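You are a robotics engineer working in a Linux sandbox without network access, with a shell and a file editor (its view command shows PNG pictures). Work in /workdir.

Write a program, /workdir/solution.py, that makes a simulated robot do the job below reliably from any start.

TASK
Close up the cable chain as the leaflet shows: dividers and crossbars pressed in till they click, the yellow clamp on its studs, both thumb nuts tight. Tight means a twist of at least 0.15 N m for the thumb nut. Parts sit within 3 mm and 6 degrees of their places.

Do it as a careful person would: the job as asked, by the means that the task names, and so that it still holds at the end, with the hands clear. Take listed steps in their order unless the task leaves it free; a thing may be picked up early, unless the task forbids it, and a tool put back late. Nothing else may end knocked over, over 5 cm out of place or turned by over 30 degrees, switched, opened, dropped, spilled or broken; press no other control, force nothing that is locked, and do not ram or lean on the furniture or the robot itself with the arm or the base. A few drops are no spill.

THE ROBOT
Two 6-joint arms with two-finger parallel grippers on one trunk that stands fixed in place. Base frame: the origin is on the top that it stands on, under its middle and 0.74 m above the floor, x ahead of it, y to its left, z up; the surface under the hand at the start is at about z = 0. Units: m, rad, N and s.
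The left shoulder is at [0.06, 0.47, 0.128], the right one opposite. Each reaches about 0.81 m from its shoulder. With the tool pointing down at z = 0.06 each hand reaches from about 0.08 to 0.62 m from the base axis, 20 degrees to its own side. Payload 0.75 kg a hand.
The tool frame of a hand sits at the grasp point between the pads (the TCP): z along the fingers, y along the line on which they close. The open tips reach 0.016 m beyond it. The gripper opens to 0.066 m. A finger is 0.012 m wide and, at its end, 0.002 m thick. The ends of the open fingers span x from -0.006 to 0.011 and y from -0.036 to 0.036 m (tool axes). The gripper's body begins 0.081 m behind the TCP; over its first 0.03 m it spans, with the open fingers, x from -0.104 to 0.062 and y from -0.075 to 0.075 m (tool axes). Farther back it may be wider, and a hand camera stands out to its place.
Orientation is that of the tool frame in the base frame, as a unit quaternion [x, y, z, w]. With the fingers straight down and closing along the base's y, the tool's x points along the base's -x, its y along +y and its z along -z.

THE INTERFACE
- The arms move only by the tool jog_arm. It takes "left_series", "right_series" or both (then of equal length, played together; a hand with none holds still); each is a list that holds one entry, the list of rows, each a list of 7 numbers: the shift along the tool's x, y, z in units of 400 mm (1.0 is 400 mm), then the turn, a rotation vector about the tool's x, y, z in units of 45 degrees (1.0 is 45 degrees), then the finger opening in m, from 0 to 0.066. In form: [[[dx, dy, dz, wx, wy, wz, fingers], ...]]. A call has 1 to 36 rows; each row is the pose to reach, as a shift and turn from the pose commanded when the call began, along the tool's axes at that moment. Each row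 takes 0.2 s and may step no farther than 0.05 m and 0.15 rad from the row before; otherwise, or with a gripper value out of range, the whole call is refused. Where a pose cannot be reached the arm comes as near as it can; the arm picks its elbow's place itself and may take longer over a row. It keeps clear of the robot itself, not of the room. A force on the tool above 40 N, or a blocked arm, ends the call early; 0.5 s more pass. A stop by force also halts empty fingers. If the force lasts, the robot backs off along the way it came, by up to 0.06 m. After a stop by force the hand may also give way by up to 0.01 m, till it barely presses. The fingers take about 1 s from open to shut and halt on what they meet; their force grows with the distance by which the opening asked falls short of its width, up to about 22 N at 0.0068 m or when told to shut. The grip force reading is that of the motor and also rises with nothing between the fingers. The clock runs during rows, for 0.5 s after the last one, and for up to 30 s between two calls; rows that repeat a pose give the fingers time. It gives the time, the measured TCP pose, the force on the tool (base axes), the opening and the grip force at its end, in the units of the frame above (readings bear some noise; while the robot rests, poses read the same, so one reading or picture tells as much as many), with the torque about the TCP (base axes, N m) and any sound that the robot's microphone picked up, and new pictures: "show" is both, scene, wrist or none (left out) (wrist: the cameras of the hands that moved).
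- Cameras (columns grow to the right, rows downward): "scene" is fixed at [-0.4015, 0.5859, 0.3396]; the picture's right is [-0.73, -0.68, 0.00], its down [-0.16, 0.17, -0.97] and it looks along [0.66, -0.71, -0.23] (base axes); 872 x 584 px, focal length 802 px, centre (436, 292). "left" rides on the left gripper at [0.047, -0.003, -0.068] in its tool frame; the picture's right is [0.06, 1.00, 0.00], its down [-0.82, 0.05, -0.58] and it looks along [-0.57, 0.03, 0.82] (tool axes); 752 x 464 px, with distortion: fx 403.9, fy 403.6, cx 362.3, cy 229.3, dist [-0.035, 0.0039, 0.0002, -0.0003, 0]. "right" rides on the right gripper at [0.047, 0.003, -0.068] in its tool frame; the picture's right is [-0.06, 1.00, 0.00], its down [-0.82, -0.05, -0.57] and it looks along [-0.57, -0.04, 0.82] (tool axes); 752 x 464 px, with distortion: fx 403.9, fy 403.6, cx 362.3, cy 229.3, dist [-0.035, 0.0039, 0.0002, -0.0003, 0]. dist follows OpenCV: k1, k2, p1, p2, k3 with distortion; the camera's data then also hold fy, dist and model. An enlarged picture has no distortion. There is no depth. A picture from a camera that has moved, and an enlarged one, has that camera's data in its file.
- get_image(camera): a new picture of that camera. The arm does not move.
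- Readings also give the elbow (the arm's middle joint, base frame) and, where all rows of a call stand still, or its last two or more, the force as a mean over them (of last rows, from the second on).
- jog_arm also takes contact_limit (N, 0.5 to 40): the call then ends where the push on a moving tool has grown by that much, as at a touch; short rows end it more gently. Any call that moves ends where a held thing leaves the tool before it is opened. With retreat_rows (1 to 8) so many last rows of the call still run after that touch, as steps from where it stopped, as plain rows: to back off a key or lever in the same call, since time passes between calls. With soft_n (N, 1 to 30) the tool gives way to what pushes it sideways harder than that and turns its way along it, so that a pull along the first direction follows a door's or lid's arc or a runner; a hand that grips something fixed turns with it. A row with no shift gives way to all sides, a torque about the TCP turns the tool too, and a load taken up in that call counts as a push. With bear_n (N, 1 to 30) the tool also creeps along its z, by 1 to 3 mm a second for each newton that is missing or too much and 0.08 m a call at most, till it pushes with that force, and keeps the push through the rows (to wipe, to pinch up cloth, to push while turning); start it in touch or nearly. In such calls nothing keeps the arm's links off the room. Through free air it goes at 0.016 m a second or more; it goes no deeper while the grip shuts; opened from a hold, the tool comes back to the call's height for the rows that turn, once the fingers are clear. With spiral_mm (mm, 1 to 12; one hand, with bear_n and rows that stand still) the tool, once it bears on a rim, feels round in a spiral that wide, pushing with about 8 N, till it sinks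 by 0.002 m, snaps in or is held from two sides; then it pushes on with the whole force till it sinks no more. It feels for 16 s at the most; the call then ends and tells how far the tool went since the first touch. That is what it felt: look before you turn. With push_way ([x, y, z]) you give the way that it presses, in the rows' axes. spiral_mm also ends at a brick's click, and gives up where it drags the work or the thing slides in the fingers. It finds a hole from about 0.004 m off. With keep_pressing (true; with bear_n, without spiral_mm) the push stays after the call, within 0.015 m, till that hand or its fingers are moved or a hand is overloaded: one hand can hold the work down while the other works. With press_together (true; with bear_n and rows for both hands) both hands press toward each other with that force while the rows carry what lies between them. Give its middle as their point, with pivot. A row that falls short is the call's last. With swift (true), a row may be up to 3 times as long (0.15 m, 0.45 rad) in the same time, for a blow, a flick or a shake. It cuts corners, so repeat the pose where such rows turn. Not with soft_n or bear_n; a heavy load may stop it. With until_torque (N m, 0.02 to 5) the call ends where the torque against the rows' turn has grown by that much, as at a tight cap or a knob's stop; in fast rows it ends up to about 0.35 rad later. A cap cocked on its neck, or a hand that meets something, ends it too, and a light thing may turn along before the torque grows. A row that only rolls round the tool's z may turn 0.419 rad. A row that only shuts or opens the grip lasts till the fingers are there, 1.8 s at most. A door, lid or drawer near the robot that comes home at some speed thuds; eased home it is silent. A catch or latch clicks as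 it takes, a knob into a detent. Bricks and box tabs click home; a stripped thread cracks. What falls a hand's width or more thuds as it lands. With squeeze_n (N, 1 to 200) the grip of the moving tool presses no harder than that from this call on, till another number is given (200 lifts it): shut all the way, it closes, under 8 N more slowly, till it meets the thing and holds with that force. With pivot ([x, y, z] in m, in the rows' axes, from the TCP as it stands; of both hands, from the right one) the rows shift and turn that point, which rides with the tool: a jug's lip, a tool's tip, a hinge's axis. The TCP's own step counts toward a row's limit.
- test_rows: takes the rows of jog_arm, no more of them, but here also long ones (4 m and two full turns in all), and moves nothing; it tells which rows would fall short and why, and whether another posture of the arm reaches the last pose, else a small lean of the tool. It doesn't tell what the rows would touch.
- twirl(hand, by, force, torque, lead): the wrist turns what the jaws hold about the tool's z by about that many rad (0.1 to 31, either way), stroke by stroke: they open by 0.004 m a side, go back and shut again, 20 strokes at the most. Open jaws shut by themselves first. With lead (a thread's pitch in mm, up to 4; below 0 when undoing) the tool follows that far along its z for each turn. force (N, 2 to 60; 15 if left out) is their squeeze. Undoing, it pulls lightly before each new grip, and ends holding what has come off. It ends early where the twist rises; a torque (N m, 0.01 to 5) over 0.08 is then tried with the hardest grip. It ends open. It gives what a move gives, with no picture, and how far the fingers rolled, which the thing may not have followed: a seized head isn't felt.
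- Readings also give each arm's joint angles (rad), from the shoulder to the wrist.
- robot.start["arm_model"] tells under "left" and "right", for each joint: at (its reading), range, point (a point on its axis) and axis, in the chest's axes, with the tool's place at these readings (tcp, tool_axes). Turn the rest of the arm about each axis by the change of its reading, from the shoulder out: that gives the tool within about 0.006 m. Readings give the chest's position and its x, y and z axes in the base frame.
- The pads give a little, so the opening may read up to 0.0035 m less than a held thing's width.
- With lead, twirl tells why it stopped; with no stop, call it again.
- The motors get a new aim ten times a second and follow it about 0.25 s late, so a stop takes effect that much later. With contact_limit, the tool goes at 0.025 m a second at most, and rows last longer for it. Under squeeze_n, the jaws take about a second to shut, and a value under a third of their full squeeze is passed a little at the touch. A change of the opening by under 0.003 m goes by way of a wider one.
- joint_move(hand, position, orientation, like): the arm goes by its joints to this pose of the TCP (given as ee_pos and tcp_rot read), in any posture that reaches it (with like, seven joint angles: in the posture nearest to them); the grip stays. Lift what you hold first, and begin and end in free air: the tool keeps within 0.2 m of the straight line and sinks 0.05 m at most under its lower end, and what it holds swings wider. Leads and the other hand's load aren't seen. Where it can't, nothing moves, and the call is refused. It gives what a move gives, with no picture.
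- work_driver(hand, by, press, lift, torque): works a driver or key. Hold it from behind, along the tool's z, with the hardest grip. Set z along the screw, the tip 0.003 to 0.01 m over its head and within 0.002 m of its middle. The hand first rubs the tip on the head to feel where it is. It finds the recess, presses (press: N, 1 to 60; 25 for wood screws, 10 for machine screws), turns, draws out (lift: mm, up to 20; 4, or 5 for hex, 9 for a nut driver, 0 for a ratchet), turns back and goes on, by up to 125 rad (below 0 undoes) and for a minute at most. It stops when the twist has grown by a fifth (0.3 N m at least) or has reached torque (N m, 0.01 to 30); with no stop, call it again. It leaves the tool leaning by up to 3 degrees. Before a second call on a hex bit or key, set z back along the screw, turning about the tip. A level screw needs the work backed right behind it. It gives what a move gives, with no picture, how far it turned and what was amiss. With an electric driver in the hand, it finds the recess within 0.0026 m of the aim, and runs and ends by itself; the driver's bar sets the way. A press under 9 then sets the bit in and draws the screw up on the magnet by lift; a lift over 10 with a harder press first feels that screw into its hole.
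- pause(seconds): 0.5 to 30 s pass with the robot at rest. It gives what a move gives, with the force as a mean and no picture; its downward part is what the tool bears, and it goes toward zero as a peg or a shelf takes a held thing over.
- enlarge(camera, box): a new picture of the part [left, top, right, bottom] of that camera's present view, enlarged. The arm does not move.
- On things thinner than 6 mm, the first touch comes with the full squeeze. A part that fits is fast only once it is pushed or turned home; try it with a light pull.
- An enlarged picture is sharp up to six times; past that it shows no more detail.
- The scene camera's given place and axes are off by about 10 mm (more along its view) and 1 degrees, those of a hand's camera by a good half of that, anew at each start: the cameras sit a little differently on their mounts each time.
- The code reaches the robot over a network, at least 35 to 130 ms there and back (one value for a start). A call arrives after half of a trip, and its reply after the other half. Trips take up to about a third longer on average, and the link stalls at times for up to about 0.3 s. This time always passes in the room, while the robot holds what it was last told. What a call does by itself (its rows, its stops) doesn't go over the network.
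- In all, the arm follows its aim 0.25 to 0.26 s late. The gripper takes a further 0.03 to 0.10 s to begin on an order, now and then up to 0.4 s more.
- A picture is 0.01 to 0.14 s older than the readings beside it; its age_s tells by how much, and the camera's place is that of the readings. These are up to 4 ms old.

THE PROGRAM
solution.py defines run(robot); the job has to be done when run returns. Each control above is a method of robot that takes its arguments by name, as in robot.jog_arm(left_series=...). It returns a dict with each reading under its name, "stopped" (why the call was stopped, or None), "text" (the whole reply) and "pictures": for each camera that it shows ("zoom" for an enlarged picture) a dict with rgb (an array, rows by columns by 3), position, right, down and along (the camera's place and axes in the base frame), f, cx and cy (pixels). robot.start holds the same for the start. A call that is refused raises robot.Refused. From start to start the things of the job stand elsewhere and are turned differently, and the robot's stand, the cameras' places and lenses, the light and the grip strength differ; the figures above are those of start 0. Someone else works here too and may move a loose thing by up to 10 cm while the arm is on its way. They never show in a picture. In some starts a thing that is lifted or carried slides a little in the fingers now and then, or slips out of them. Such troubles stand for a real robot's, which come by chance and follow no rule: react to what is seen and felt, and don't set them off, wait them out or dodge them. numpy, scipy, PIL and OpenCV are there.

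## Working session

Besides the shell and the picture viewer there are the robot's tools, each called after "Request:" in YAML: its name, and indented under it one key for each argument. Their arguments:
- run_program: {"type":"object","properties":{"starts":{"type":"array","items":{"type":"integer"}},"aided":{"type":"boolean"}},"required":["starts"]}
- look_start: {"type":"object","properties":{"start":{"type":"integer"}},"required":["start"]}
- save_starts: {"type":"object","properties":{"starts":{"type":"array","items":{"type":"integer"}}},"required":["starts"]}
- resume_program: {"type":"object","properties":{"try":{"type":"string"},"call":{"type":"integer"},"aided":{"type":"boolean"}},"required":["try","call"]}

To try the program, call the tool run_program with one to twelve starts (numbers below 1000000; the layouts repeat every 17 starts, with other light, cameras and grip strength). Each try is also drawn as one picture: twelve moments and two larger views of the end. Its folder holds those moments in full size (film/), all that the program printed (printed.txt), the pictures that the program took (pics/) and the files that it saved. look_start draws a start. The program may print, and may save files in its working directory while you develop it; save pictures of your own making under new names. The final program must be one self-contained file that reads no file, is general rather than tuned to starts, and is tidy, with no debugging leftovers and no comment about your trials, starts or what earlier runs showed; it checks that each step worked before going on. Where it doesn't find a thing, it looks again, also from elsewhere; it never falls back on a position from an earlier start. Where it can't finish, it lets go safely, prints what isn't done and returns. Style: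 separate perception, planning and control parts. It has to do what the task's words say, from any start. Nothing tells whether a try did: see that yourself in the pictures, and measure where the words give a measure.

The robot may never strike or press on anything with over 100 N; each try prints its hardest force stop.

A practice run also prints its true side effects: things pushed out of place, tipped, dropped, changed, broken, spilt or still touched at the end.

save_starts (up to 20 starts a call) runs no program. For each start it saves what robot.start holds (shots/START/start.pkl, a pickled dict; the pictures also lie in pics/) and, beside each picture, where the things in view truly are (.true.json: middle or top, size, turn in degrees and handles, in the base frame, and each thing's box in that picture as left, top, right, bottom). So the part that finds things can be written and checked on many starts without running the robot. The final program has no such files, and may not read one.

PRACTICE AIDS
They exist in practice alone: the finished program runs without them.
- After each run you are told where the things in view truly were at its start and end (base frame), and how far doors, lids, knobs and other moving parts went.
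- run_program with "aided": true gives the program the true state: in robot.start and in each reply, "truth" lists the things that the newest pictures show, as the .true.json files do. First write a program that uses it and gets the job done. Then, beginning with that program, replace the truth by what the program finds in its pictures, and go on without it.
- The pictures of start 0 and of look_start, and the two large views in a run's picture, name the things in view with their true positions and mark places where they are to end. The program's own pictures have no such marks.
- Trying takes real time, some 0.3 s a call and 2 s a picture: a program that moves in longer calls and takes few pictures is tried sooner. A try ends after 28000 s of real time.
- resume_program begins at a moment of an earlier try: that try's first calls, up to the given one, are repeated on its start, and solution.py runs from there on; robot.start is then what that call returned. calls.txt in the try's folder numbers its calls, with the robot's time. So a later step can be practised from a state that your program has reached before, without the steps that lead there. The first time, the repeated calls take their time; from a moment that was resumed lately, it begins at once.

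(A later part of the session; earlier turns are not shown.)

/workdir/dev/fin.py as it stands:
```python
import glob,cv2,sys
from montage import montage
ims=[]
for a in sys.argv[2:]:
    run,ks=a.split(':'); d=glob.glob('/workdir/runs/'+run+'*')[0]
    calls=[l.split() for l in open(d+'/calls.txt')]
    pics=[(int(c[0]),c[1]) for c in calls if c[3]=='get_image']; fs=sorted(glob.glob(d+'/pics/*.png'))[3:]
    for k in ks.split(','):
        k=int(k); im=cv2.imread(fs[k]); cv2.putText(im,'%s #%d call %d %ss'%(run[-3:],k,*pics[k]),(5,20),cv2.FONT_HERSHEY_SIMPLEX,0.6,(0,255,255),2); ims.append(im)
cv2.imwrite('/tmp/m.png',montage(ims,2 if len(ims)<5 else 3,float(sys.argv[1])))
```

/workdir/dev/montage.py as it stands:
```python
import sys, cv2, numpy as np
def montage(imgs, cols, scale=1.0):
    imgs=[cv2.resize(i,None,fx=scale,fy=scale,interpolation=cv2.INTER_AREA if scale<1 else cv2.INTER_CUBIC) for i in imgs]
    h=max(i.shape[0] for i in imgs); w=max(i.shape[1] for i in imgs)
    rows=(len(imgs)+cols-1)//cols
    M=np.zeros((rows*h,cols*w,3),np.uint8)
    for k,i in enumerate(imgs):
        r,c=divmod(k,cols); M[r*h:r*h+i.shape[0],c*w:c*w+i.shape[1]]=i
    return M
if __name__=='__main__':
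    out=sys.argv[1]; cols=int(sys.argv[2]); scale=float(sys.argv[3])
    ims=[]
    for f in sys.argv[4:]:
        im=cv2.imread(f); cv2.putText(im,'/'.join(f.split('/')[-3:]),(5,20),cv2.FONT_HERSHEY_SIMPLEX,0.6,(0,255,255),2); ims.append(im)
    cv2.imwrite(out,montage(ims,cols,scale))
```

View /tmp/m.png

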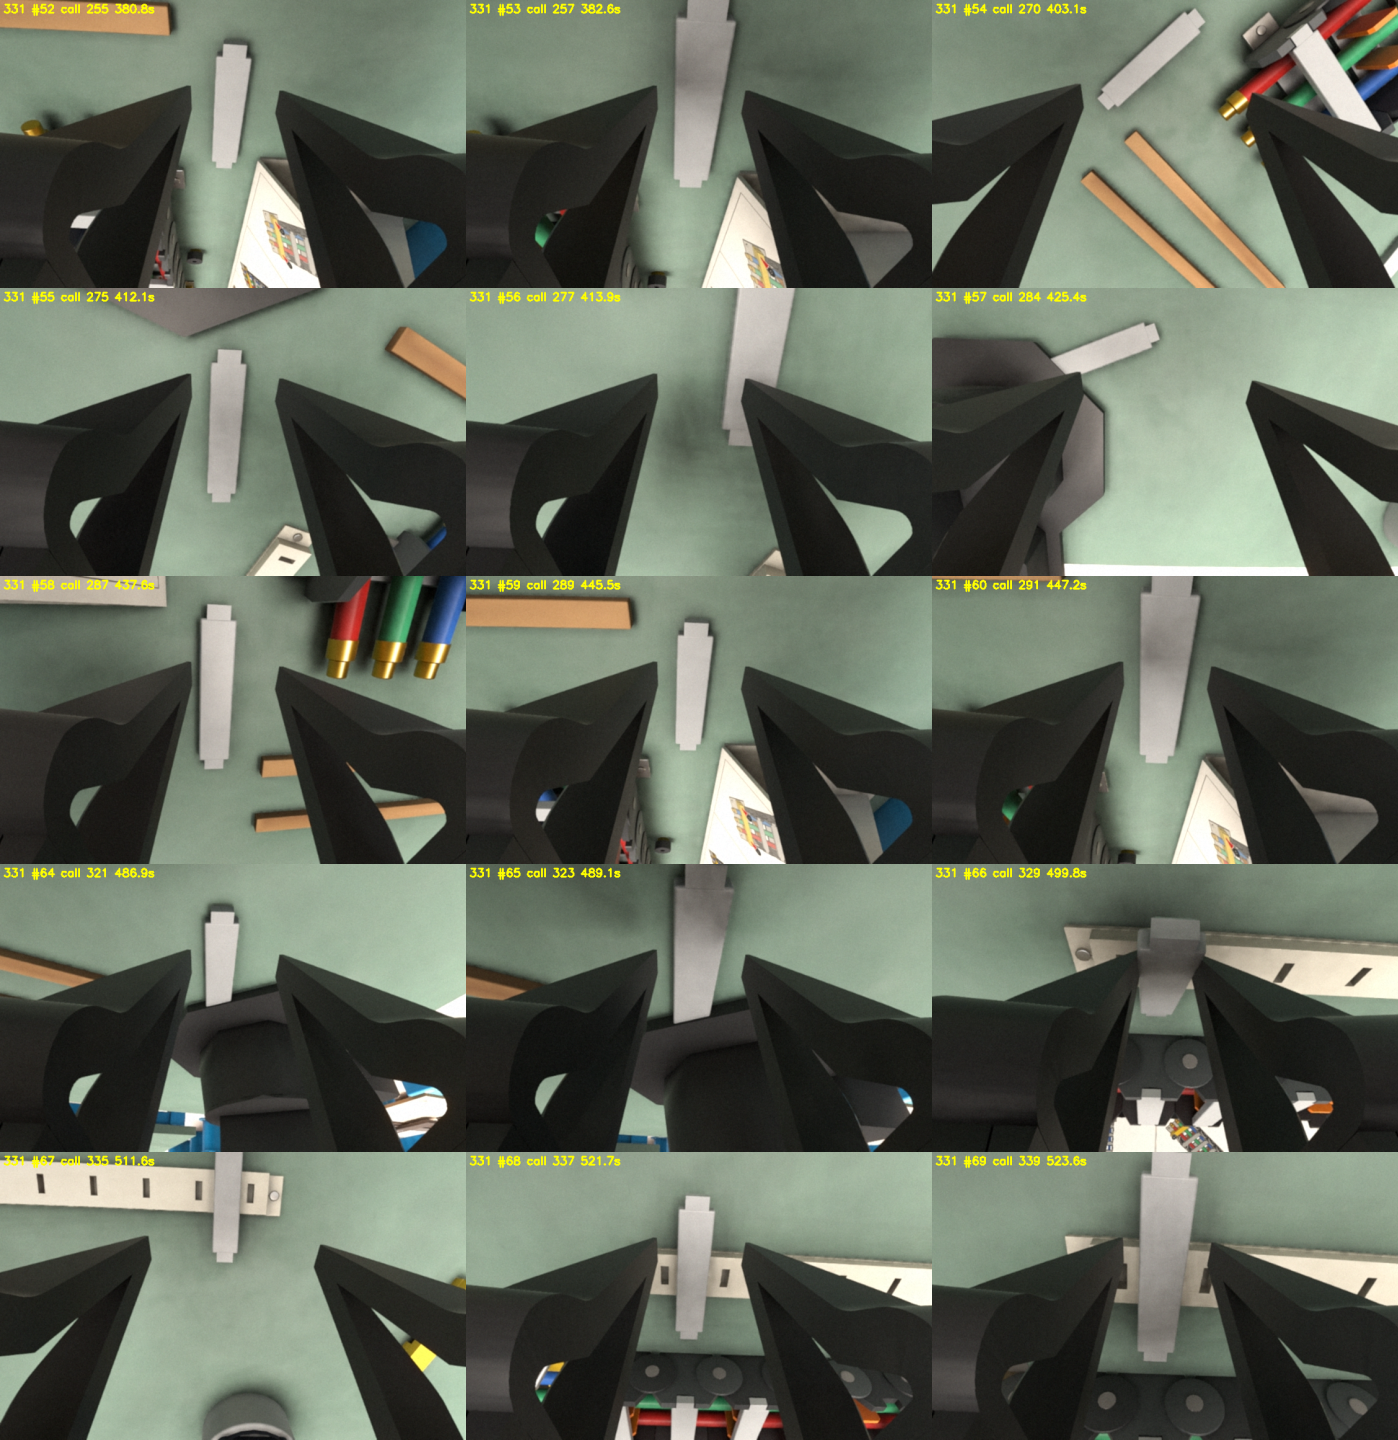

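Request:
run_program:
  starts: [337,338,339,340,341,342,343,344,345,346,347,348]

```text
start 337: the program ran to its end; ended at 773 s after 513 calls; force stops 0; side effects: none; picture: runs/077_start337/film.png
truly, at the start (base frame, m): hose clamp middle [0.135, -0.265, 0.009], turned -175.0 degrees; hose divider middle [0.255, 0.035, 0.026], turned 0.0 degrees; hose divider middle [0.255, -0.009, 0.026], turned 0.0 degrees; hose divider middle [0.255, -0.053, 0.026], turned 0.0 degrees; hose divider middle [0.255, -0.097, 0.026], turned 0.0 degrees; hose divider middle [0.255, -0.141, 0.026], turned 0.0 degrees; hose divider middle [0.255, -0.185, 0.026], turned 0.0 degrees; crossbar middle [0.218, 0.173, 0.004], turned 27.0 degrees; crossbar middle [0.298, 0.258, 0.012], turned 0.0 degrees; crossbar middle [0.35, 0.252, 0.012], turned 1.0 degrees; crossbar middle [0.402, 0.258, 0.012], turned -1.0 degrees; crossbar middle [0.539, 0.203, 0.004], turned 14.0 degrees; thumb nut middle [0.374, -0.464, 0.008], turned 135.0 degrees; thumb nut middle [0.178, -0.124, 0.008], turned 106.0 degrees; cable chain leaflet middle [0.634, -0.1, 0.133], turned -84.0 degrees
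truly, at the end (base frame, m): hose clamp middle [0.405, -0.289, 0.025], turned 90.0 degrees; hose divider middle [0.422, 0.015, 0.023], turned -90.0 degrees; hose divider middle [0.388, 0.015, 0.023], turned 90.0 degrees; hose divider middle [0.388, -0.225, 0.023], turned -90.0 degrees; hose divider middle [0.422, -0.105, 0.023], turned 90.0 degrees; hose divider middle [0.388, -0.105, 0.023], turned -90.0 degrees; hose divider middle [0.422, -0.225, 0.023], turned -90.0 degrees; crossbar middle [0.405, -0.225, 0.05], turned -90.0 degrees; crossbar middle [0.405, -0.165, 0.05], turned 90.0 degrees; crossbar middle [0.405, -0.105, 0.05], turned 90.0 degrees; crossbar middle [0.405, 0.015, 0.05], turned -90.0 degrees; crossbar middle [0.405, -0.045, 0.05], turned 90.0 degrees; thumb nut middle [0.347, -0.29, 0.042], turned 174.0 degrees; thumb nut middle [0.463, -0.29, 0.042], turned 50.0 degrees
The cable chain is closed up.

start 338: the program ran to its end; ended at 840 s after 561 calls; force stops 0; side effects: none; picture: runs/077_start338/film.png
truly, at the start (base frame, m): hose clamp middle [0.21, -0.258, 0.009], turned -75.0 degrees; hose divider middle [0.255, 0.135, 0.026], turned 0.0 degrees; hose divider middle [0.255, 0.091, 0.026], turned 0.0 degrees; hose divider middle [0.255, 0.047, 0.026], turned 0.0 degrees; hose divider middle [0.255, 0.003, 0.026], turned 0.0 degrees; hose divider middle [0.255, -0.041, 0.026], turned 0.0 degrees; hose divider middle [0.255, -0.085, 0.026], turned 0.0 degrees; crossbar middle [0.244, 0.281, 0.009], turned 10.0 degrees; crossbar middle [0.298, 0.358, 0.012], turned 0.0 degrees; crossbar middle [0.35, 0.352, 0.012], turned 1.0 degrees; crossbar middle [0.402, 0.358, 0.012], turned -1.0 degrees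; crossbar middle [0.576, 0.316, 0.004], turned -12.0 degrees; thumb nut middle [0.319, -0.004, 0.008], turned 50.0 degrees; thumb nut middle [0.456, -0.356, 0.008], turned 102.0 degrees; cable chain leaflet middle [0.62, 0.016, 0.133], turned -91.0 degrees
truly, at the end (base frame, m): hose clamp middle [0.405, -0.19, 0.025], turned 90.0 degrees; hose divider middle [0.422, 0.115, 0.023], turned -90.0 degrees; hose divider middle [0.388, 0.115, 0.023], turned 90.0 degrees; hose divider middle [0.388, -0.125, 0.023], turned -90.0 degrees; hose divider middle [0.422, -0.005, 0.023], turned 90.0 degrees; hose divider middle [0.388, -0.005, 0.023], turned -90.0 degrees; hose divider middle [0.422, -0.125, 0.023], turned -90.0 degrees; crossbar middle [0.405, 0.055, 0.05], turned 90.0 degrees; crossbar middle [0.405, -0.005, 0.05], turned -90.0 degrees; crossbar middle [0.405, -0.125, 0.05], turned 90.0 degrees; crossbar middle [0.405, -0.065, 0.05], turned -90.0 degrees; crossbar middle [0.405, 0.115, 0.05], turned 90.0 degrees; thumb nut middle [0.347, -0.19, 0.042], turned -66.0 degrees; thumb nut middle [0.463, -0.19, 0.042], turned 21.0 degrees
The cable chain is closed up.

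start 339: the program ran to its end; ended at 741 s after 550 calls; force stops 0; side effects: none; picture: runs/077_start339/film.png
truly, at the start (base frame, m): hose clamp middle [0.446, -0.299, 0.009], turned -160.0 degrees; hose divider middle [0.155, 0.185, 0.026], turned 0.0 degrees; hose divider middle [0.155, 0.141, 0.026], turned 0.0 degrees; hose divider middle [0.155, 0.097, 0.026], turned 0.0 degrees; hose divider middle [0.155, 0.053, 0.026], turned 0.0 degrees; hose divider middle [0.155, 0.009, 0.026], turned 0.0 degrees; hose divider middle [0.155, -0.035, 0.026], turned 0.0 degrees; crossbar middle [0.072, 0.318, 0.004], turned 24.0 degrees; crossbar middle [0.198, 0.408, 0.012], turned 0.0 degrees; crossbar middle [0.242, 0.403, 0.012], turned 1.0 degrees; crossbar middle [0.302, 0.408, 0.012], turned -1.0 degrees; crossbar middle [0.423, 0.367, 0.004], turned -13.0 degrees; thumb nut middle [0.37, -0.235, 0.008], turned 99.0 degrees; thumb nut middle [0.394, -0.027, 0.008], turned -125.0 degrees; cable chain leaflet middle [0.55, 0.009, 0.133], turned -89.0 degrees
truly, at the end (base frame, m): hose clamp middle [0.305, -0.14, 0.025], turned -90.0 degrees; hose divider middle [0.322, 0.165, 0.023], turned -90.0 degrees; hose divider middle [0.288, 0.165, 0.023], turned 89.0 degrees; hose divider middle [0.322, 0.045, 0.023], turned -90.0 degrees; hose divider middle [0.288, 0.045, 0.023], turned 90.0 degrees; crossbar middle [0.305, 0.105, 0.05], turned 90.0 degrees; crossbar middle [0.305, 0.165, 0.05], turned -90.0 degrees; crossbar middle [0.305, 0.045, 0.05], turned -90.0 degrees; crossbar middle [0.305, -0.015, 0.05], turned 90.0 degrees; thumb nut middle [0.363, -0.14, 0.042], turned 140.0 degrees
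left arm stopped in row 7 (left hand): the held thing left the tool; the commanded pose is now the measured one
The cable chain is closed up.

start 340: the program ran to its end; ended at 1036 s after 570 calls; force stops 0; side effects: none; picture: runs/077_start340/film.png
truly, at the start (base frame, m): hose clamp middle [0.254, -0.441, 0.009], turned -126.0 degrees; hose divider middle [0.205, 0.085, 0.026], turned 0.0 degrees; hose divider middle [0.205, 0.041, 0.026], turned 0.0 degrees; hose divider middle [0.205, -0.003, 0.026], turned 0.0 degrees; hose divider middle [0.205, -0.047, 0.026], turned 0.0 degrees; hose divider middle [0.205, -0.091, 0.026], turned 0.0 degrees; hose divider middle [0.205, -0.135, 0.026], turned 0.0 degrees; crossbar middle [0.136, 0.229, 0.004], turned 34.0 degrees; crossbar middle [0.216, 0.307, 0.012], turned 2.0 degrees; crossbar middle [0.26, 0.23, 0.009], turned -2.0 degrees; crossbar middle [0.352, 0.308, 0.012], turned -1.0 degrees; crossbar middle [0.43, 0.242, 0.009], turned 2.0 degrees; thumb nut middle [0.453, -0.04, 0.008], turned 101.0 degrees; thumb nut middle [0.411, -0.265, 0.009], turned -167.0 degrees; cable chain leaflet middle [0.596, -0.009, 0.133], turned -87.0 degrees
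truly, at the end (base frame, m): hose clamp middle [0.355, -0.24, 0.025], turned -90.0 degrees; hose divider middle [0.372, 0.065, 0.023], turned -90.0 degrees; hose divider middle [0.338, 0.065, 0.023], turned 90.0 degrees; hose divider middle [0.338, -0.175, 0.023], turned -90.0 degrees; hose divider middle [0.372, -0.055, 0.023], turned 90.0 degrees; hose divider middle [0.338, -0.055, 0.023], turned -90.0 degrees; hose divider middle [0.372, -0.175, 0.023], turned 91.0 degrees; crossbar middle [0.355, -0.115, 0.05], turned -90.0 degrees; crossbar middle [0.355, 0.065, 0.05], turned -90.0 degrees; crossbar middle [0.355, -0.175, 0.05], turned -90.0 degrees; crossbar middle [0.355, -0.055, 0.05], turned 90.0 degrees; crossbar middle [0.355, 0.005, 0.05], turned -90.0 degrees; thumb nut middle [0.297, -0.24, 0.042], turned -7.0 degrees; thumb nut middle [0.411, -0.265, 0.009], turned -167.0 degrees
right arm stopped in row 4 (right hand): the held thing left the tool; the commanded pose is now the measured one
missed the thumb nut
the fingers do not get around the thumb nut
a thumb nut is not where it was
right arm stopped in row 4 (right hand): the held thing left the tool; the commanded pose is now the measured one
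right arm stopped in row 4 (right hand): the held thing left the tool; the commanded pose is now the measured one
right arm stopped in row 4 (right hand): the held thing left the tool; the commanded pose is now the measured one
a thumb nut cannot be lifted
Not fitted: 1 thumb nut(s).

start 341: the program ran to its end; ended at 819 s after 570 calls; force stops 0; side effects: none; picture: runs/077_start341/film.png
truly, at the start (base frame, m): hose clamp middle [0.099, -0.282, 0.009], turned -81.0 degrees; hose divider middle [0.205, 0.135, 0.026], turned 0.0 degrees; hose divider middle [0.205, 0.091, 0.026], turned 0.0 degrees; hose divider middle [0.205, 0.047, 0.026], turned 0.0 degrees; hose divider middle [0.205, 0.003, 0.026], turned 0.0 degrees; hose divider middle [0.205, -0.041, 0.026], turned 0.0 degrees; hose divider middle [0.205, -0.085, 0.026], turned 0.0 degrees; crossbar middle [0.139, 0.337, 0.004], turned 14.0 degrees; crossbar middle [0.248, 0.358, 0.012], turned 0.0 degrees; crossbar middle [0.3, 0.352, 0.012], turned 1.0 degrees; crossbar middle [0.467, 0.308, 0.004], turned -27.0 degrees; crossbar middle [0.392, 0.355, 0.012], turned -2.0 degrees; thumb nut middle [0.382, -0.298, 0.008], turned 81.0 degrees; thumb nut middle [0.27, -0.269, 0.008], turned -156.0 degrees; cable chain leaflet middle [0.558, -0.044, 0.133], turned -90.0 degrees
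truly, at the end (base frame, m): hose clamp middle [0.355, -0.19, 0.025], turned -90.0 degrees; hose divider middle [0.372, 0.115, 0.023], turned -90.0 degrees; hose divider middle [0.338, 0.115, 0.023], turned -90.0 degrees; hose divider middle [0.338, -0.125, 0.023], turned -90.0 degrees; hose divider middle [0.372, -0.005, 0.023], turned 90.0 degrees; hose divider middle [0.338, -0.005, 0.023], turned 90.0 degrees; hose divider middle [0.372, -0.125, 0.023], turned 90.0 degrees; crossbar middle [0.355, 0.115, 0.05], turned 90.0 degrees; crossbar middle [0.355, 0.055, 0.05], turned -90.0 degrees; crossbar middle [0.355, -0.125, 0.05], turned -90.0 degrees; crossbar middle [0.355, -0.065, 0.05], turned 90.0 degrees; crossbar middle [0.355, -0.005, 0.05], turned 90.0 degrees; thumb nut middle [0.413, -0.19, 0.042], turned 15.0 degrees; thumb nut middle [0.297, -0.19, 0.042], turned 82.0 degrees
The cable chain is closed up.

start 342: the program ran to its end; ended at 784 s after 566 calls; force stops 0; side effects: none; picture: runs/077_start342/film.png
truly, at the start (base frame, m): hose clamp middle [0.102, -0.281, 0.009], turned -128.0 degrees; hose divider middle [0.155, 0.085, 0.026], turned 0.0 degrees; hose divider middle [0.155, 0.041, 0.026], turned 0.0 degrees; hose divider middle [0.155, -0.003, 0.026], turned 0.0 degrees; hose divider middle [0.155, -0.047, 0.026], turned 0.0 degrees; hose divider middle [0.155, -0.091, 0.026], turned 0.0 degrees; hose divider middle [0.155, -0.135, 0.026], turned 0.0 degrees; crossbar middle [0.085, 0.262, 0.004], turned 25.0 degrees; crossbar middle [0.198, 0.308, 0.012], turned 0.0 degrees; crossbar middle [0.25, 0.302, 0.012], turned 1.0 degrees; crossbar middle [0.302, 0.308, 0.012], turned -1.0 degrees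; crossbar middle [0.424, 0.336, 0.004], turned 1.0 degrees; thumb nut middle [0.308, -0.37, 0.008], turned -35.0 degrees; thumb nut middle [0.213, -0.124, 0.008], turned -129.0 degrees; cable chain leaflet middle [0.526, -0.025, 0.133], turned -88.0 degrees
truly, at the end (base frame, m): hose clamp middle [0.305, -0.24, 0.025], turned 90.0 degrees; hose divider middle [0.322, 0.065, 0.023], turned -90.0 degrees; hose divider middle [0.288, 0.065, 0.023], turned 90.0 degrees; hose divider middle [0.322, -0.055, 0.023], turned 90.0 degrees; hose divider middle [0.288, -0.055, 0.023], turned 90.0 degrees; crossbar middle [0.305, -0.055, 0.05], turned 90.0 degrees; crossbar middle [0.305, -0.115, 0.05], turned -90.0 degrees; crossbar middle [0.305, 0.005, 0.05], turned 90.0 degrees; crossbar middle [0.305, 0.065, 0.05], turned -90.0 degrees; crossbar middle [0.305, -0.175, 0.05], turned -90.0 degrees; thumb nut middle [0.363, -0.24, 0.042], turned -99.0 degrees; thumb nut middle [0.247, -0.24, 0.042], turned 110.0 degrees
The cable chain is closed up.

start 343: the program ran to its end; ended at 885 s after 596 calls; force stops 0; side effects: none; picture: runs/077_start343/film.png
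truly, at the start (base frame, m): hose clamp middle [0.388, -0.376, 0.009], turned -56.0 degrees; hose divider middle [0.255, 0.135, 0.026], turned 0.0 degrees; hose divider middle [0.255, 0.091, 0.026], turned 0.0 degrees; hose divider middle [0.255, 0.047, 0.026], turned 0.0 degrees; hose divider middle [0.255, 0.003, 0.026], turned 0.0 degrees; hose divider middle [0.255, -0.041, 0.026], turned 0.0 degrees; hose divider middle [0.255, -0.085, 0.026], turned 0.0 degrees; crossbar middle [0.175, 0.319, 0.004], turned -36.0 degrees; crossbar middle [0.298, 0.358, 0.012], turned 0.0 degrees; crossbar middle [0.34, 0.355, 0.012], turned 2.0 degrees; crossbar middle [0.402, 0.358, 0.012], turned -1.0 degrees; crossbar middle [0.541, 0.312, 0.004], turned 9.0 degrees; thumb nut middle [0.136, 0.046, 0.008], turned -122.0 degrees; thumb nut middle [0.162, -0.077, 0.008], turned 117.0 degrees; cable chain leaflet middle [0.607, -0.024, 0.133], turned -92.0 degrees
truly, at the end (base frame, m): hose clamp middle [0.405, -0.19, 0.025], turned 90.0 degrees; hose divider middle [0.422, 0.115, 0.023], turned -90.0 degrees; hose divider middle [0.388, 0.115, 0.023], turned 90.0 degrees; hose divider middle [0.422, -0.005, 0.023], turned 90.0 degrees; hose divider middle [0.388, -0.005, 0.023], turned 90.0 degrees; hose divider middle [0.422, -0.125, 0.023], turned 90.0 degrees; crossbar middle [0.405, 0.115, 0.05], turned -90.0 degrees; crossbar middle [0.405, 0.055, 0.05], turned -90.0 degrees; crossbar middle [0.405, -0.125, 0.05], turned 90.0 degrees; crossbar middle [0.405, -0.065, 0.05], turned 90.0 degrees; crossbar middle [0.405, -0.005, 0.05], turned -90.0 degrees; thumb nut middle [0.463, -0.19, 0.042], turned 172.0 degrees
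the crossbar slipped out
The cable chain is closed up.

start 344: the program ran to its end; ended at 780 s after 528 calls; force stops 0; side effects: none; picture: runs/077_start344/film.png
truly, at the start (base frame, m): hose clamp middle [0.427, -0.059, 0.009], turned 0.0 degrees; hose divider middle [0.205, 0.135, 0.026], turned 0.0 degrees; hose divider middle [0.205, 0.091, 0.026], turned 0.0 degrees; hose divider middle [0.205, 0.047, 0.026], turned 0.0 degrees; hose divider middle [0.205, 0.003, 0.026], turned 0.0 degrees; hose divider middle [0.205, -0.041, 0.026], turned 0.0 degrees; hose divider middle [0.205, -0.085, 0.026], turned 0.0 degrees; crossbar middle [0.126, 0.343, 0.004], turned 11.0 degrees; crossbar middle [0.259, 0.356, 0.012], turned 0.0 degrees; crossbar middle [0.306, 0.356, 0.012], turned -2.0 degrees; crossbar middle [0.352, 0.358, 0.012], turned -1.0 degrees; crossbar middle [0.476, 0.34, 0.004], turned -10.0 degrees; thumb nut middle [0.292, -0.293, 0.008], turned -153.0 degrees; thumb nut middle [0.118, -0.039, 0.008], turned -16.0 degrees; cable chain leaflet middle [0.591, -0.024, 0.133], turned -90.0 degrees
truly, at the end (base frame, m): hose clamp middle [0.355, -0.19, 0.025], turned 90.0 degrees; hose divider middle [0.372, 0.115, 0.023], turned -90.0 degrees; hose divider middle [0.338, 0.115, 0.023], turned 90.0 degrees; hose divider middle [0.338, -0.125, 0.023], turned -90.0 degrees; hose divider middle [0.372, -0.005, 0.023], turned 90.0 degrees; hose divider middle [0.338, -0.005, 0.023], turned 90.0 degrees; hose divider middle [0.372, -0.125, 0.023], turned -90.0 degrees; crossbar middle [0.355, 0.115, 0.05], turned 90.0 degrees; crossbar middle [0.355, 0.055, 0.05], turned -90.0 degrees; crossbar middle [0.355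, -0.125, 0.05], turned -90.0 degrees; crossbar middle [0.355, -0.065, 0.05], turned 90.0 degrees; crossbar middle [0.355, -0.005, 0.05], turned 90.0 degrees; thumb nut middle [0.297, -0.19, 0.042], turned 84.0 degrees; thumb nut middle [0.413, -0.19, 0.042], turned -41.0 degrees
a thumb nut is not where it was
The cable chain is closed up.

start 345: the program ran to its end; ended at 810 s after 564 calls; force stops 0; side effects: none; picture: runs/077_start345/film.png
truly, at the start (base frame, m): hose clamp middle [0.232, -0.249, 0.009], turned 117.0 degrees; hose divider middle [0.255, 0.085, 0.026], turned 0.0 degrees; hose divider middle [0.255, 0.041, 0.026], turned 0.0 degrees; hose divider middle [0.255, -0.003, 0.026], turned 0.0 degrees; hose divider middle [0.255, -0.047, 0.026], turned 0.0 degrees; hose divider middle [0.255, -0.091, 0.026], turned 0.0 degrees; hose divider middle [0.255, -0.135, 0.026], turned 0.0 degrees; crossbar middle [0.217, 0.213, 0.004], turned 27.0 degrees; crossbar middle [0.303, 0.302, 0.012], turned 0.0 degrees; crossbar middle [0.35, 0.302, 0.012], turned 1.0 degrees; crossbar middle [0.404, 0.306, 0.012], turned 3.0 degrees; crossbar middle [0.484, 0.241, 0.009], turned 1.0 degrees; thumb nut middle [0.116, 0.025, 0.008], turned 146.0 degrees; thumb nut middle [0.097, -0.238, 0.008], turned -167.0 degrees; cable chain leaflet middle [0.614, -0.098, 0.133], turned -96.0 degrees
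truly, at the end (base frame, m): hose clamp middle [0.405, -0.24, 0.025], turned 90.0 degrees; hose divider middle [0.422, 0.065, 0.023], turned -90.0 degrees; hose divider middle [0.388, 0.065, 0.023], turned 90.0 degrees; hose divider middle [0.388, -0.175, 0.023], turned -90.0 degrees; hose divider middle [0.422, -0.055, 0.023], turned 90.0 degrees; hose divider middle [0.388, -0.055, 0.023], turned -89.0 degrees; hose divider middle [0.422, -0.175, 0.023], turned -90.0 degrees; crossbar middle [0.405, -0.175, 0.05], turned 90.0 degrees; crossbar middle [0.405, 0.065, 0.05], turned -90.0 degrees; crossbar middle [0.405, 0.005, 0.05], turned 90.0 degrees; crossbar middle [0.405, -0.115, 0.05], turned -90.0 degrees; crossbar middle [0.405, -0.055, 0.05], turned -90.0 degrees; thumb nut middle [0.463, -0.24, 0.042], turned 112.0 degrees
The cable chain is closed up.

start 346: the program ran to its end; ended at 854 s after 583 calls; force stops 0; side effects: none; picture: runs/077_start346/film.png
truly, at the start (base frame, m): hose clamp middle [0.238, -0.248, 0.009], turned 5.0 degrees; hose divider middle [0.255, 0.135, 0.026], turned 0.0 degrees; hose divider middle [0.255, 0.091, 0.026], turned 0.0 degrees; hose divider middle [0.255, 0.047, 0.026], turned 0.0 degrees; hose divider middle [0.255, 0.003, 0.026], turned 0.0 degrees; hose divider middle [0.255, -0.041, 0.026], turned 0.0 degrees; hose divider middle [0.255, -0.085, 0.026], turned 0.0 degrees; crossbar middle [0.289, 0.357, 0.012], turned 3.0 degrees; crossbar middle [0.35, 0.352, 0.012], turned 1.0 degrees; crossbar middle [0.402, 0.354, 0.012], turned -2.0 degrees; crossbar middle [0.53, 0.323, 0.004], turned -17.0 degrees; thumb nut middle [0.296, 0.063, 0.008], turned -90.0 degrees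; thumb nut middle [0.314, -0.127, 0.008], turned 20.0 degrees; cable chain leaflet middle [0.598, 0.024, 0.133], turned -84.0 degrees
truly, at the end (base frame, m): hose clamp middle [0.404, -0.19, 0.025], turned 90.0 degrees; hose divider middle [0.422, 0.115, 0.023], turned -90.0 degrees; hose divider middle [0.388, 0.115, 0.023], turned -90.0 degrees; hose divider middle [0.388, -0.125, 0.023], turned -90.0 degrees; hose divider middle [0.422, -0.005, 0.023], turned 90.0 degrees; hose divider middle [0.388, -0.005, 0.023], turned 90.0 degrees; hose divider middle [0.422, -0.125, 0.023], turned 90.0 degrees; crossbar middle [0.405, 0.055, 0.05], turned -90.0 degrees; crossbar middle [0.405, -0.125, 0.05], turned 90.0 degrees; crossbar middle [0.405, -0.065, 0.05], turned -90.0 degrees; crossbar middle [0.405, -0.005, 0.05], turned 90.0 degrees; crossbar middle [0.405, 0.115, 0.05], turned -90.0 degrees; thumb nut middle [0.463, -0.19, 0.042], turned 140.0 degrees; thumb nut middle [0.347, -0.19, 0.042], turned -107.0 degrees
The cable chain is closed up.

start 347: the program ran to its end; ended at 771 s after 507 calls; force stops 0; side effects: none; picture: runs/077_start347/film.png
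truly, at the start (base frame, m): hose clamp middle [0.17, -0.343, 0.009], turned 172.0 degrees; hose divider middle [0.205, 0.085, 0.026], turned 0.0 degrees; hose divider middle [0.205, 0.041, 0.026], turned 0.0 degrees; hose divider middle [0.205, -0.003, 0.026], turned 0.0 degrees; hose divider middle [0.205, -0.047, 0.026], turned 0.0 degrees; hose divider middle [0.205, -0.091, 0.026], turned 0.0 degrees; hose divider middle [0.205, -0.135, 0.026], turned 0.0 degrees; crossbar middle [0.085, 0.288, 0.004], turned 6.0 degrees; crossbar middle [0.3, 0.302, 0.012], turned 1.0 degrees; crossbar middle [0.349, 0.302, 0.012], turned -2.0 degrees; crossbar middle [0.505, 0.307, 0.004], turned -8.0 degrees; thumb nut middle [0.409, -0.367, 0.008], turned -16.0 degrees; thumb nut middle [0.205, -0.22, 0.008], turned 9.0 degrees; cable chain leaflet middle [0.596, -0.077, 0.133], turned -88.0 degrees
truly, at the end (base frame, m): hose clamp middle [0.355, -0.24, 0.025], turned 90.0 degrees; hose divider middle [0.372, 0.065, 0.023], turned -90.0 degrees; hose divider middle [0.338, 0.065, 0.023], turned 90.0 degrees; hose divider middle [0.338, -0.175, 0.023], turned -90.0 degrees; hose divider middle [0.372, -0.055, 0.023], turned 90.0 degrees; hose divider middle [0.338, -0.055, 0.023], turned -90.0 degrees; hose divider middle [0.372, -0.175, 0.023], turned -90.0 degrees; crossbar middle [0.355, 0.065, 0.05], turned 90.0 degrees; crossbar middle [0.355, -0.175, 0.05], turned -90.0 degrees; crossbar middle [0.355, 0.005, 0.05], turned 90.0 degrees; crossbar middle [0.355, -0.115, 0.05], turned -90.0 degrees; crossbar middle [0.355, -0.055, 0.05], turned 90.0 degrees; thumb nut middle [0.413, -0.24, 0.042], turned -131.0 degrees; thumb nut middle [0.297, -0.24, 0.042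], turned -101.0 degrees
The cable chain is closed up.

start 348: the program ran to its end; ended at 842 s after 563 calls; force stops 0; side effects: none; picture: runs/077_start348/film.png
truly, at the start (base frame, m): hose clamp middle [0.12, -0.181, 0.009], turned 62.0 degrees; hose divider middle [0.255, 0.235, 0.026], turned 0.0 degrees; hose divider middle [0.255, 0.191, 0.026], turned 0.0 degrees; hose divider middle [0.255, 0.147, 0.026], turned 0.0 degrees; hose divider middle [0.255, 0.103, 0.026], turned 0.0 degrees; hose divider middle [0.255, 0.059, 0.026], turned 0.0 degrees; hose divider middle [0.255, 0.015, 0.026], turned 0.0 degrees; crossbar middle [0.152, 0.319, 0.004], turned 23.0 degrees; crossbar middle [0.229, 0.392, 0.009], turned -10.0 degrees; crossbar middle [0.349, 0.454, 0.012], turned 2.0 degrees; crossbar middle [0.518, 0.357, 0.004], turned 0.0 degrees; crossbar middle [0.498, 0.493, 0.004], turned 22.0 degrees; thumb nut middle [0.487, 0.09, 0.008], turned -88.0 degrees; thumb nut middle [0.419, -0.237, 0.008], turned -150.0 degrees; cable chain leaflet middle [0.644, 0.1, 0.133], turned -90.0 degrees
truly, at the end (base frame, m): hose clamp middle [0.405, -0.09, 0.025], turned -91.0 degrees; hose divider middle [0.422, 0.215, 0.023], turned -90.0 degrees; hose divider middle [0.388, 0.215, 0.023], turned -90.0 degrees; hose divider middle [0.388, -0.025, 0.023], turned 90.0 degrees; hose divider middle [0.422, 0.095, 0.023], turned 90.0 degrees; hose divider middle [0.388, 0.095, 0.023], turned -90.0 degrees; hose divider middle [0.422, -0.025, 0.023], turned -90.0 degrees; crossbar middle [0.405, 0.095, 0.05], turned 90.0 degrees; crossbar middle [0.405, 0.035, 0.05], turned 90.0 degrees; crossbar middle [0.405, 0.155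, 0.05], turned 90.0 degrees; crossbar middle [0.405, 0.215, 0.05], turned -90.0 degrees; crossbar middle [0.405, -0.025, 0.05], turned 90.0 degrees; thumb nut middle [0.463, -0.09, 0.042], turned 145.0 degrees; thumb nut middle [0.347, -0.09, 0.042], turned 79.0 degrees
a crossbar is not where it was
The cable chain is closed up.
```

```bash
cd /workdir/dev; python3 fin.py 0.62 077_start339:-7,-1 077_start343:-7,-1 077_start345:-7,-1; ls -la /tmp/m.png /workdir/solution.py; wc -l /workdir/solution.py
```

```text
-rw-r--r-- 1 agent agent 1163987 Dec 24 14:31 /tmp/m.png
-rw-r--r-- 1 agent agent  120291 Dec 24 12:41 /workdir/solution.py
2517 /workdir/solution.py
```

View /tmp/m.png

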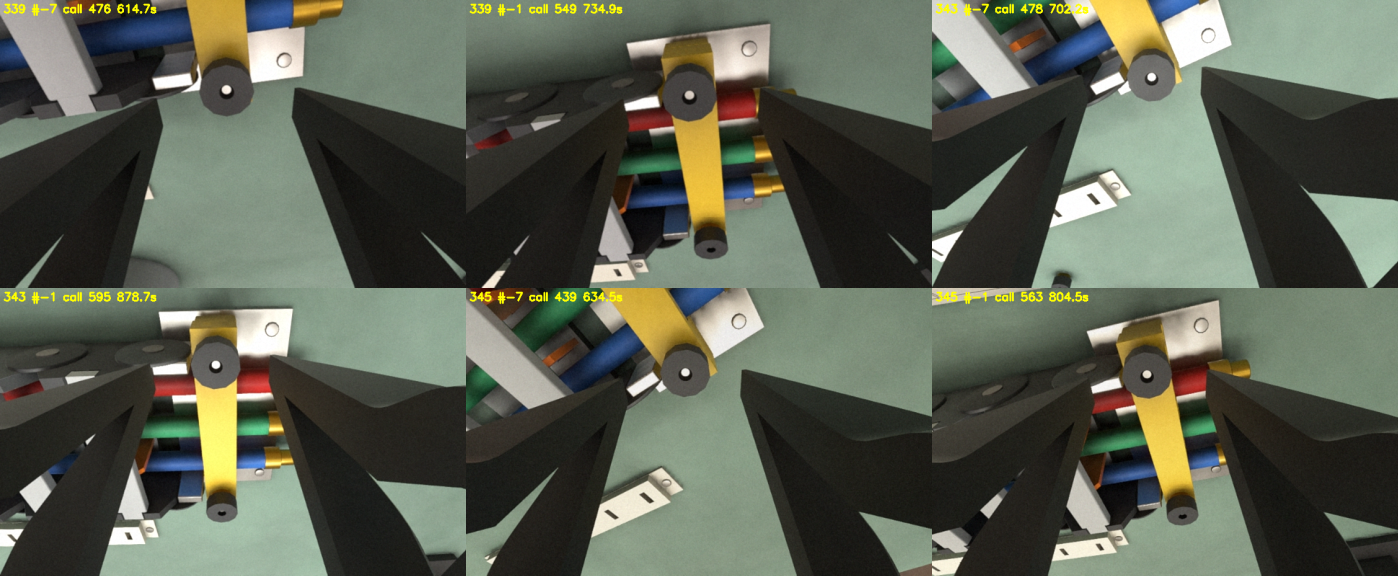

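```bash
cd /workdir; d=$(ls -d */077_start339 2>/dev/null | head -1); [ -z "$d" ] && d=$(find / -type d -name '077_start339' 2>/dev/null | head -1); echo $d; ls $d $d/film; cat $d/printed.txt | tail -60; cat dev/fin.py
```

```text
runs/077_start339
runs/077_start339:
calls.txt
film
film.png
pics
printed.txt
solution.py

runs/077_start339/film:
00_0s.png
01_30s.png
02_80s.png
03_105s.png
04_131s.png
05_176s.png
06_234s.png
07_295s.png
08_379s.png
09_471s.png
10_618s.png
11_741s.png
left arm stopped in row 7 (left hand): the held thing left the tool; the commanded pose is now the measured one
The cable chain is closed up.
import glob,cv2,sys
from montage import montage
ims=[]
for a in sys.argv[2:]:
    run,ks=a.split(':'); d=glob.glob('/workdir/runs/'+run+'*')[0]
    calls=[l.split() for l in open(d+'/calls.txt')]
    pics=[(int(c[0]),c[1]) for c in calls if c[3]=='get_image']; fs=sorted(glob.glob(d+'/pics/*.png'))[3:]
    for k in ks.split(','):
        k=int(k); im=cv2.imread(fs[k]); cv2.putText(im,'%s #%d call %d %ss'%(run[-3:],k,*pics[k]),(5,20),cv2.FONT_HERSHEY_SIMPLEX,0.6,(0,255,255),2); ims.append(im)
cv2.imwrite('/tmp/m.png',montage(ims,2 if len(ims)<5 else 3,float(sys.argv[1])))
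```

View /workdir/runs/077_start339/film.png

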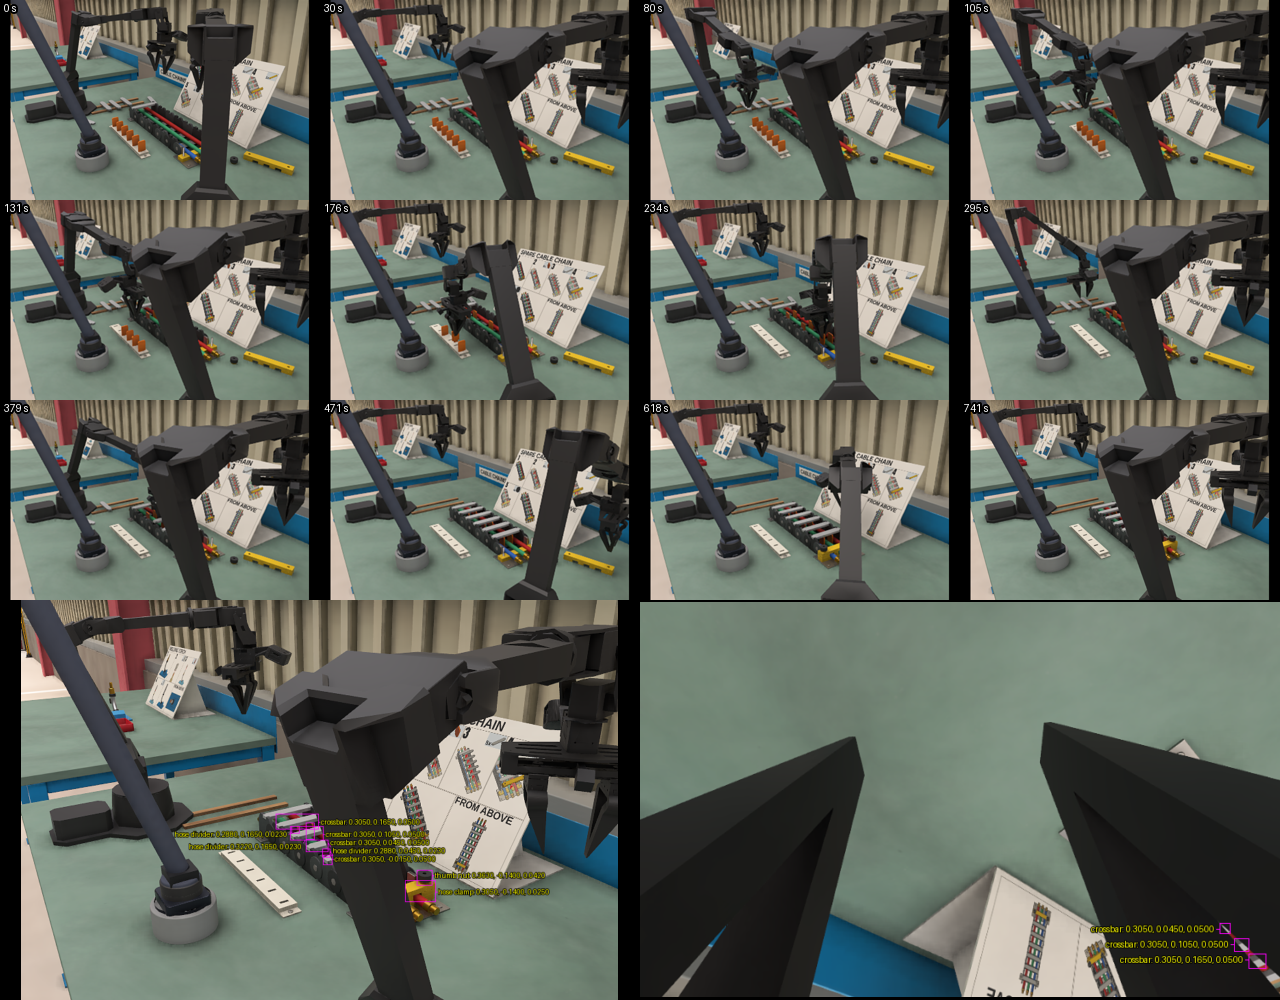

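```bash
cd /workdir/dev; ls ../runs/077_start339/pics | wc -l; grep get_image ../runs/077_start339/calls.txt | awk '{print NR-1, $1, $2, $4, $5}' | tail -50; cmp /workdir/solution.py ../runs/077_start339/solution.py && echo same
```

```text
172
33 141 222.8 get_image 
34 147 232.4 get_image 
35 149 233.6 get_image 
36 161 249.8 get_image 
37 163 251.4 get_image 
38 170 262.2 get_image 
39 172 263.4 get_image 
40 184 274.8 get_image 
41 194 292.8 get_image 
42 196 294.6 get_image 
43 208 308.9 get_image 
44 215 320.2 get_image 
45 217 321.9 get_image 
46 224 337.1 get_image 
47 226 338.4 get_image 
48 247 362.3 get_image 
49 253 364.3 get_image 
50 255 366.3 get_image 
51 261 375.5 get_image 
52 263 376.8 get_image 
53 283 390.1 get_image 
54 285 391.9 get_image 
55 292 402.2 get_image 
56 294 403.4 get_image 
57 300 408.5 get_image 
58 305 412.6 get_image 
59 309 415.9 get_image 
60 338 432.1 get_image 
61 354 435.5 get_image 
62 356 437.4 get_image 
63 362 446.4 get_image 
64 364 448.0 get_image 
65 373 456.3 get_image 
66 383 470.8 get_image 
67 385 472.5 get_image 
68 391 481.2 get_image 
69 393 482.4 get_image 
70 404 492.9 get_image 
71 407 496.8 get_image 
72 409 498.4 get_image 
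73 415 508.0 get_image 
74 417 509.7 get_image 
75 427 524.4 get_image 
76 476 614.7 get_image 
77 478 618.5 get_image 
78 480 620.2 get_image 
79 486 628.9 get_image 
80 488 630.2 get_image 
81 495 639.8 get_image 
82 549 734.9 get_image 
same
```

```bash
cd /workdir/dev; python3 fin.py 0.62 077_start339:40,65,70,75,77,81
```

```text
(no output)
```

View /tmp/m.png

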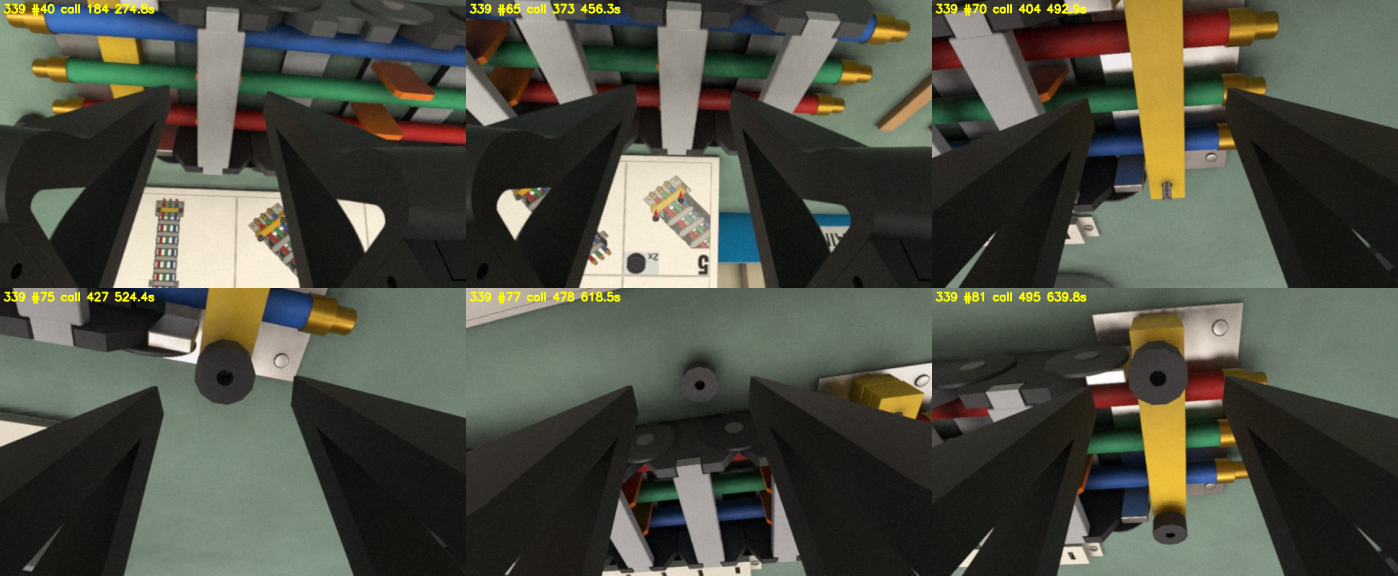

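View /workdir/runs/077_start339/film/10_618s.png

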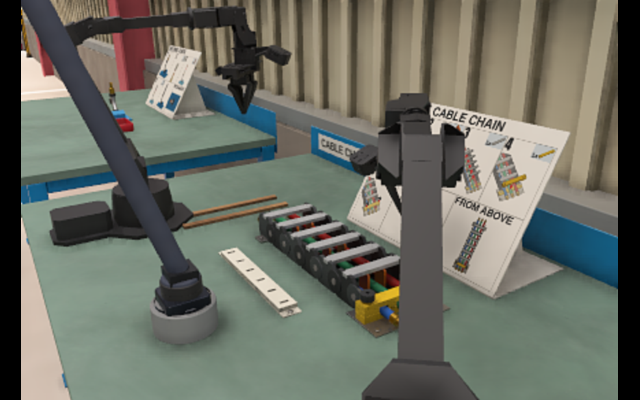

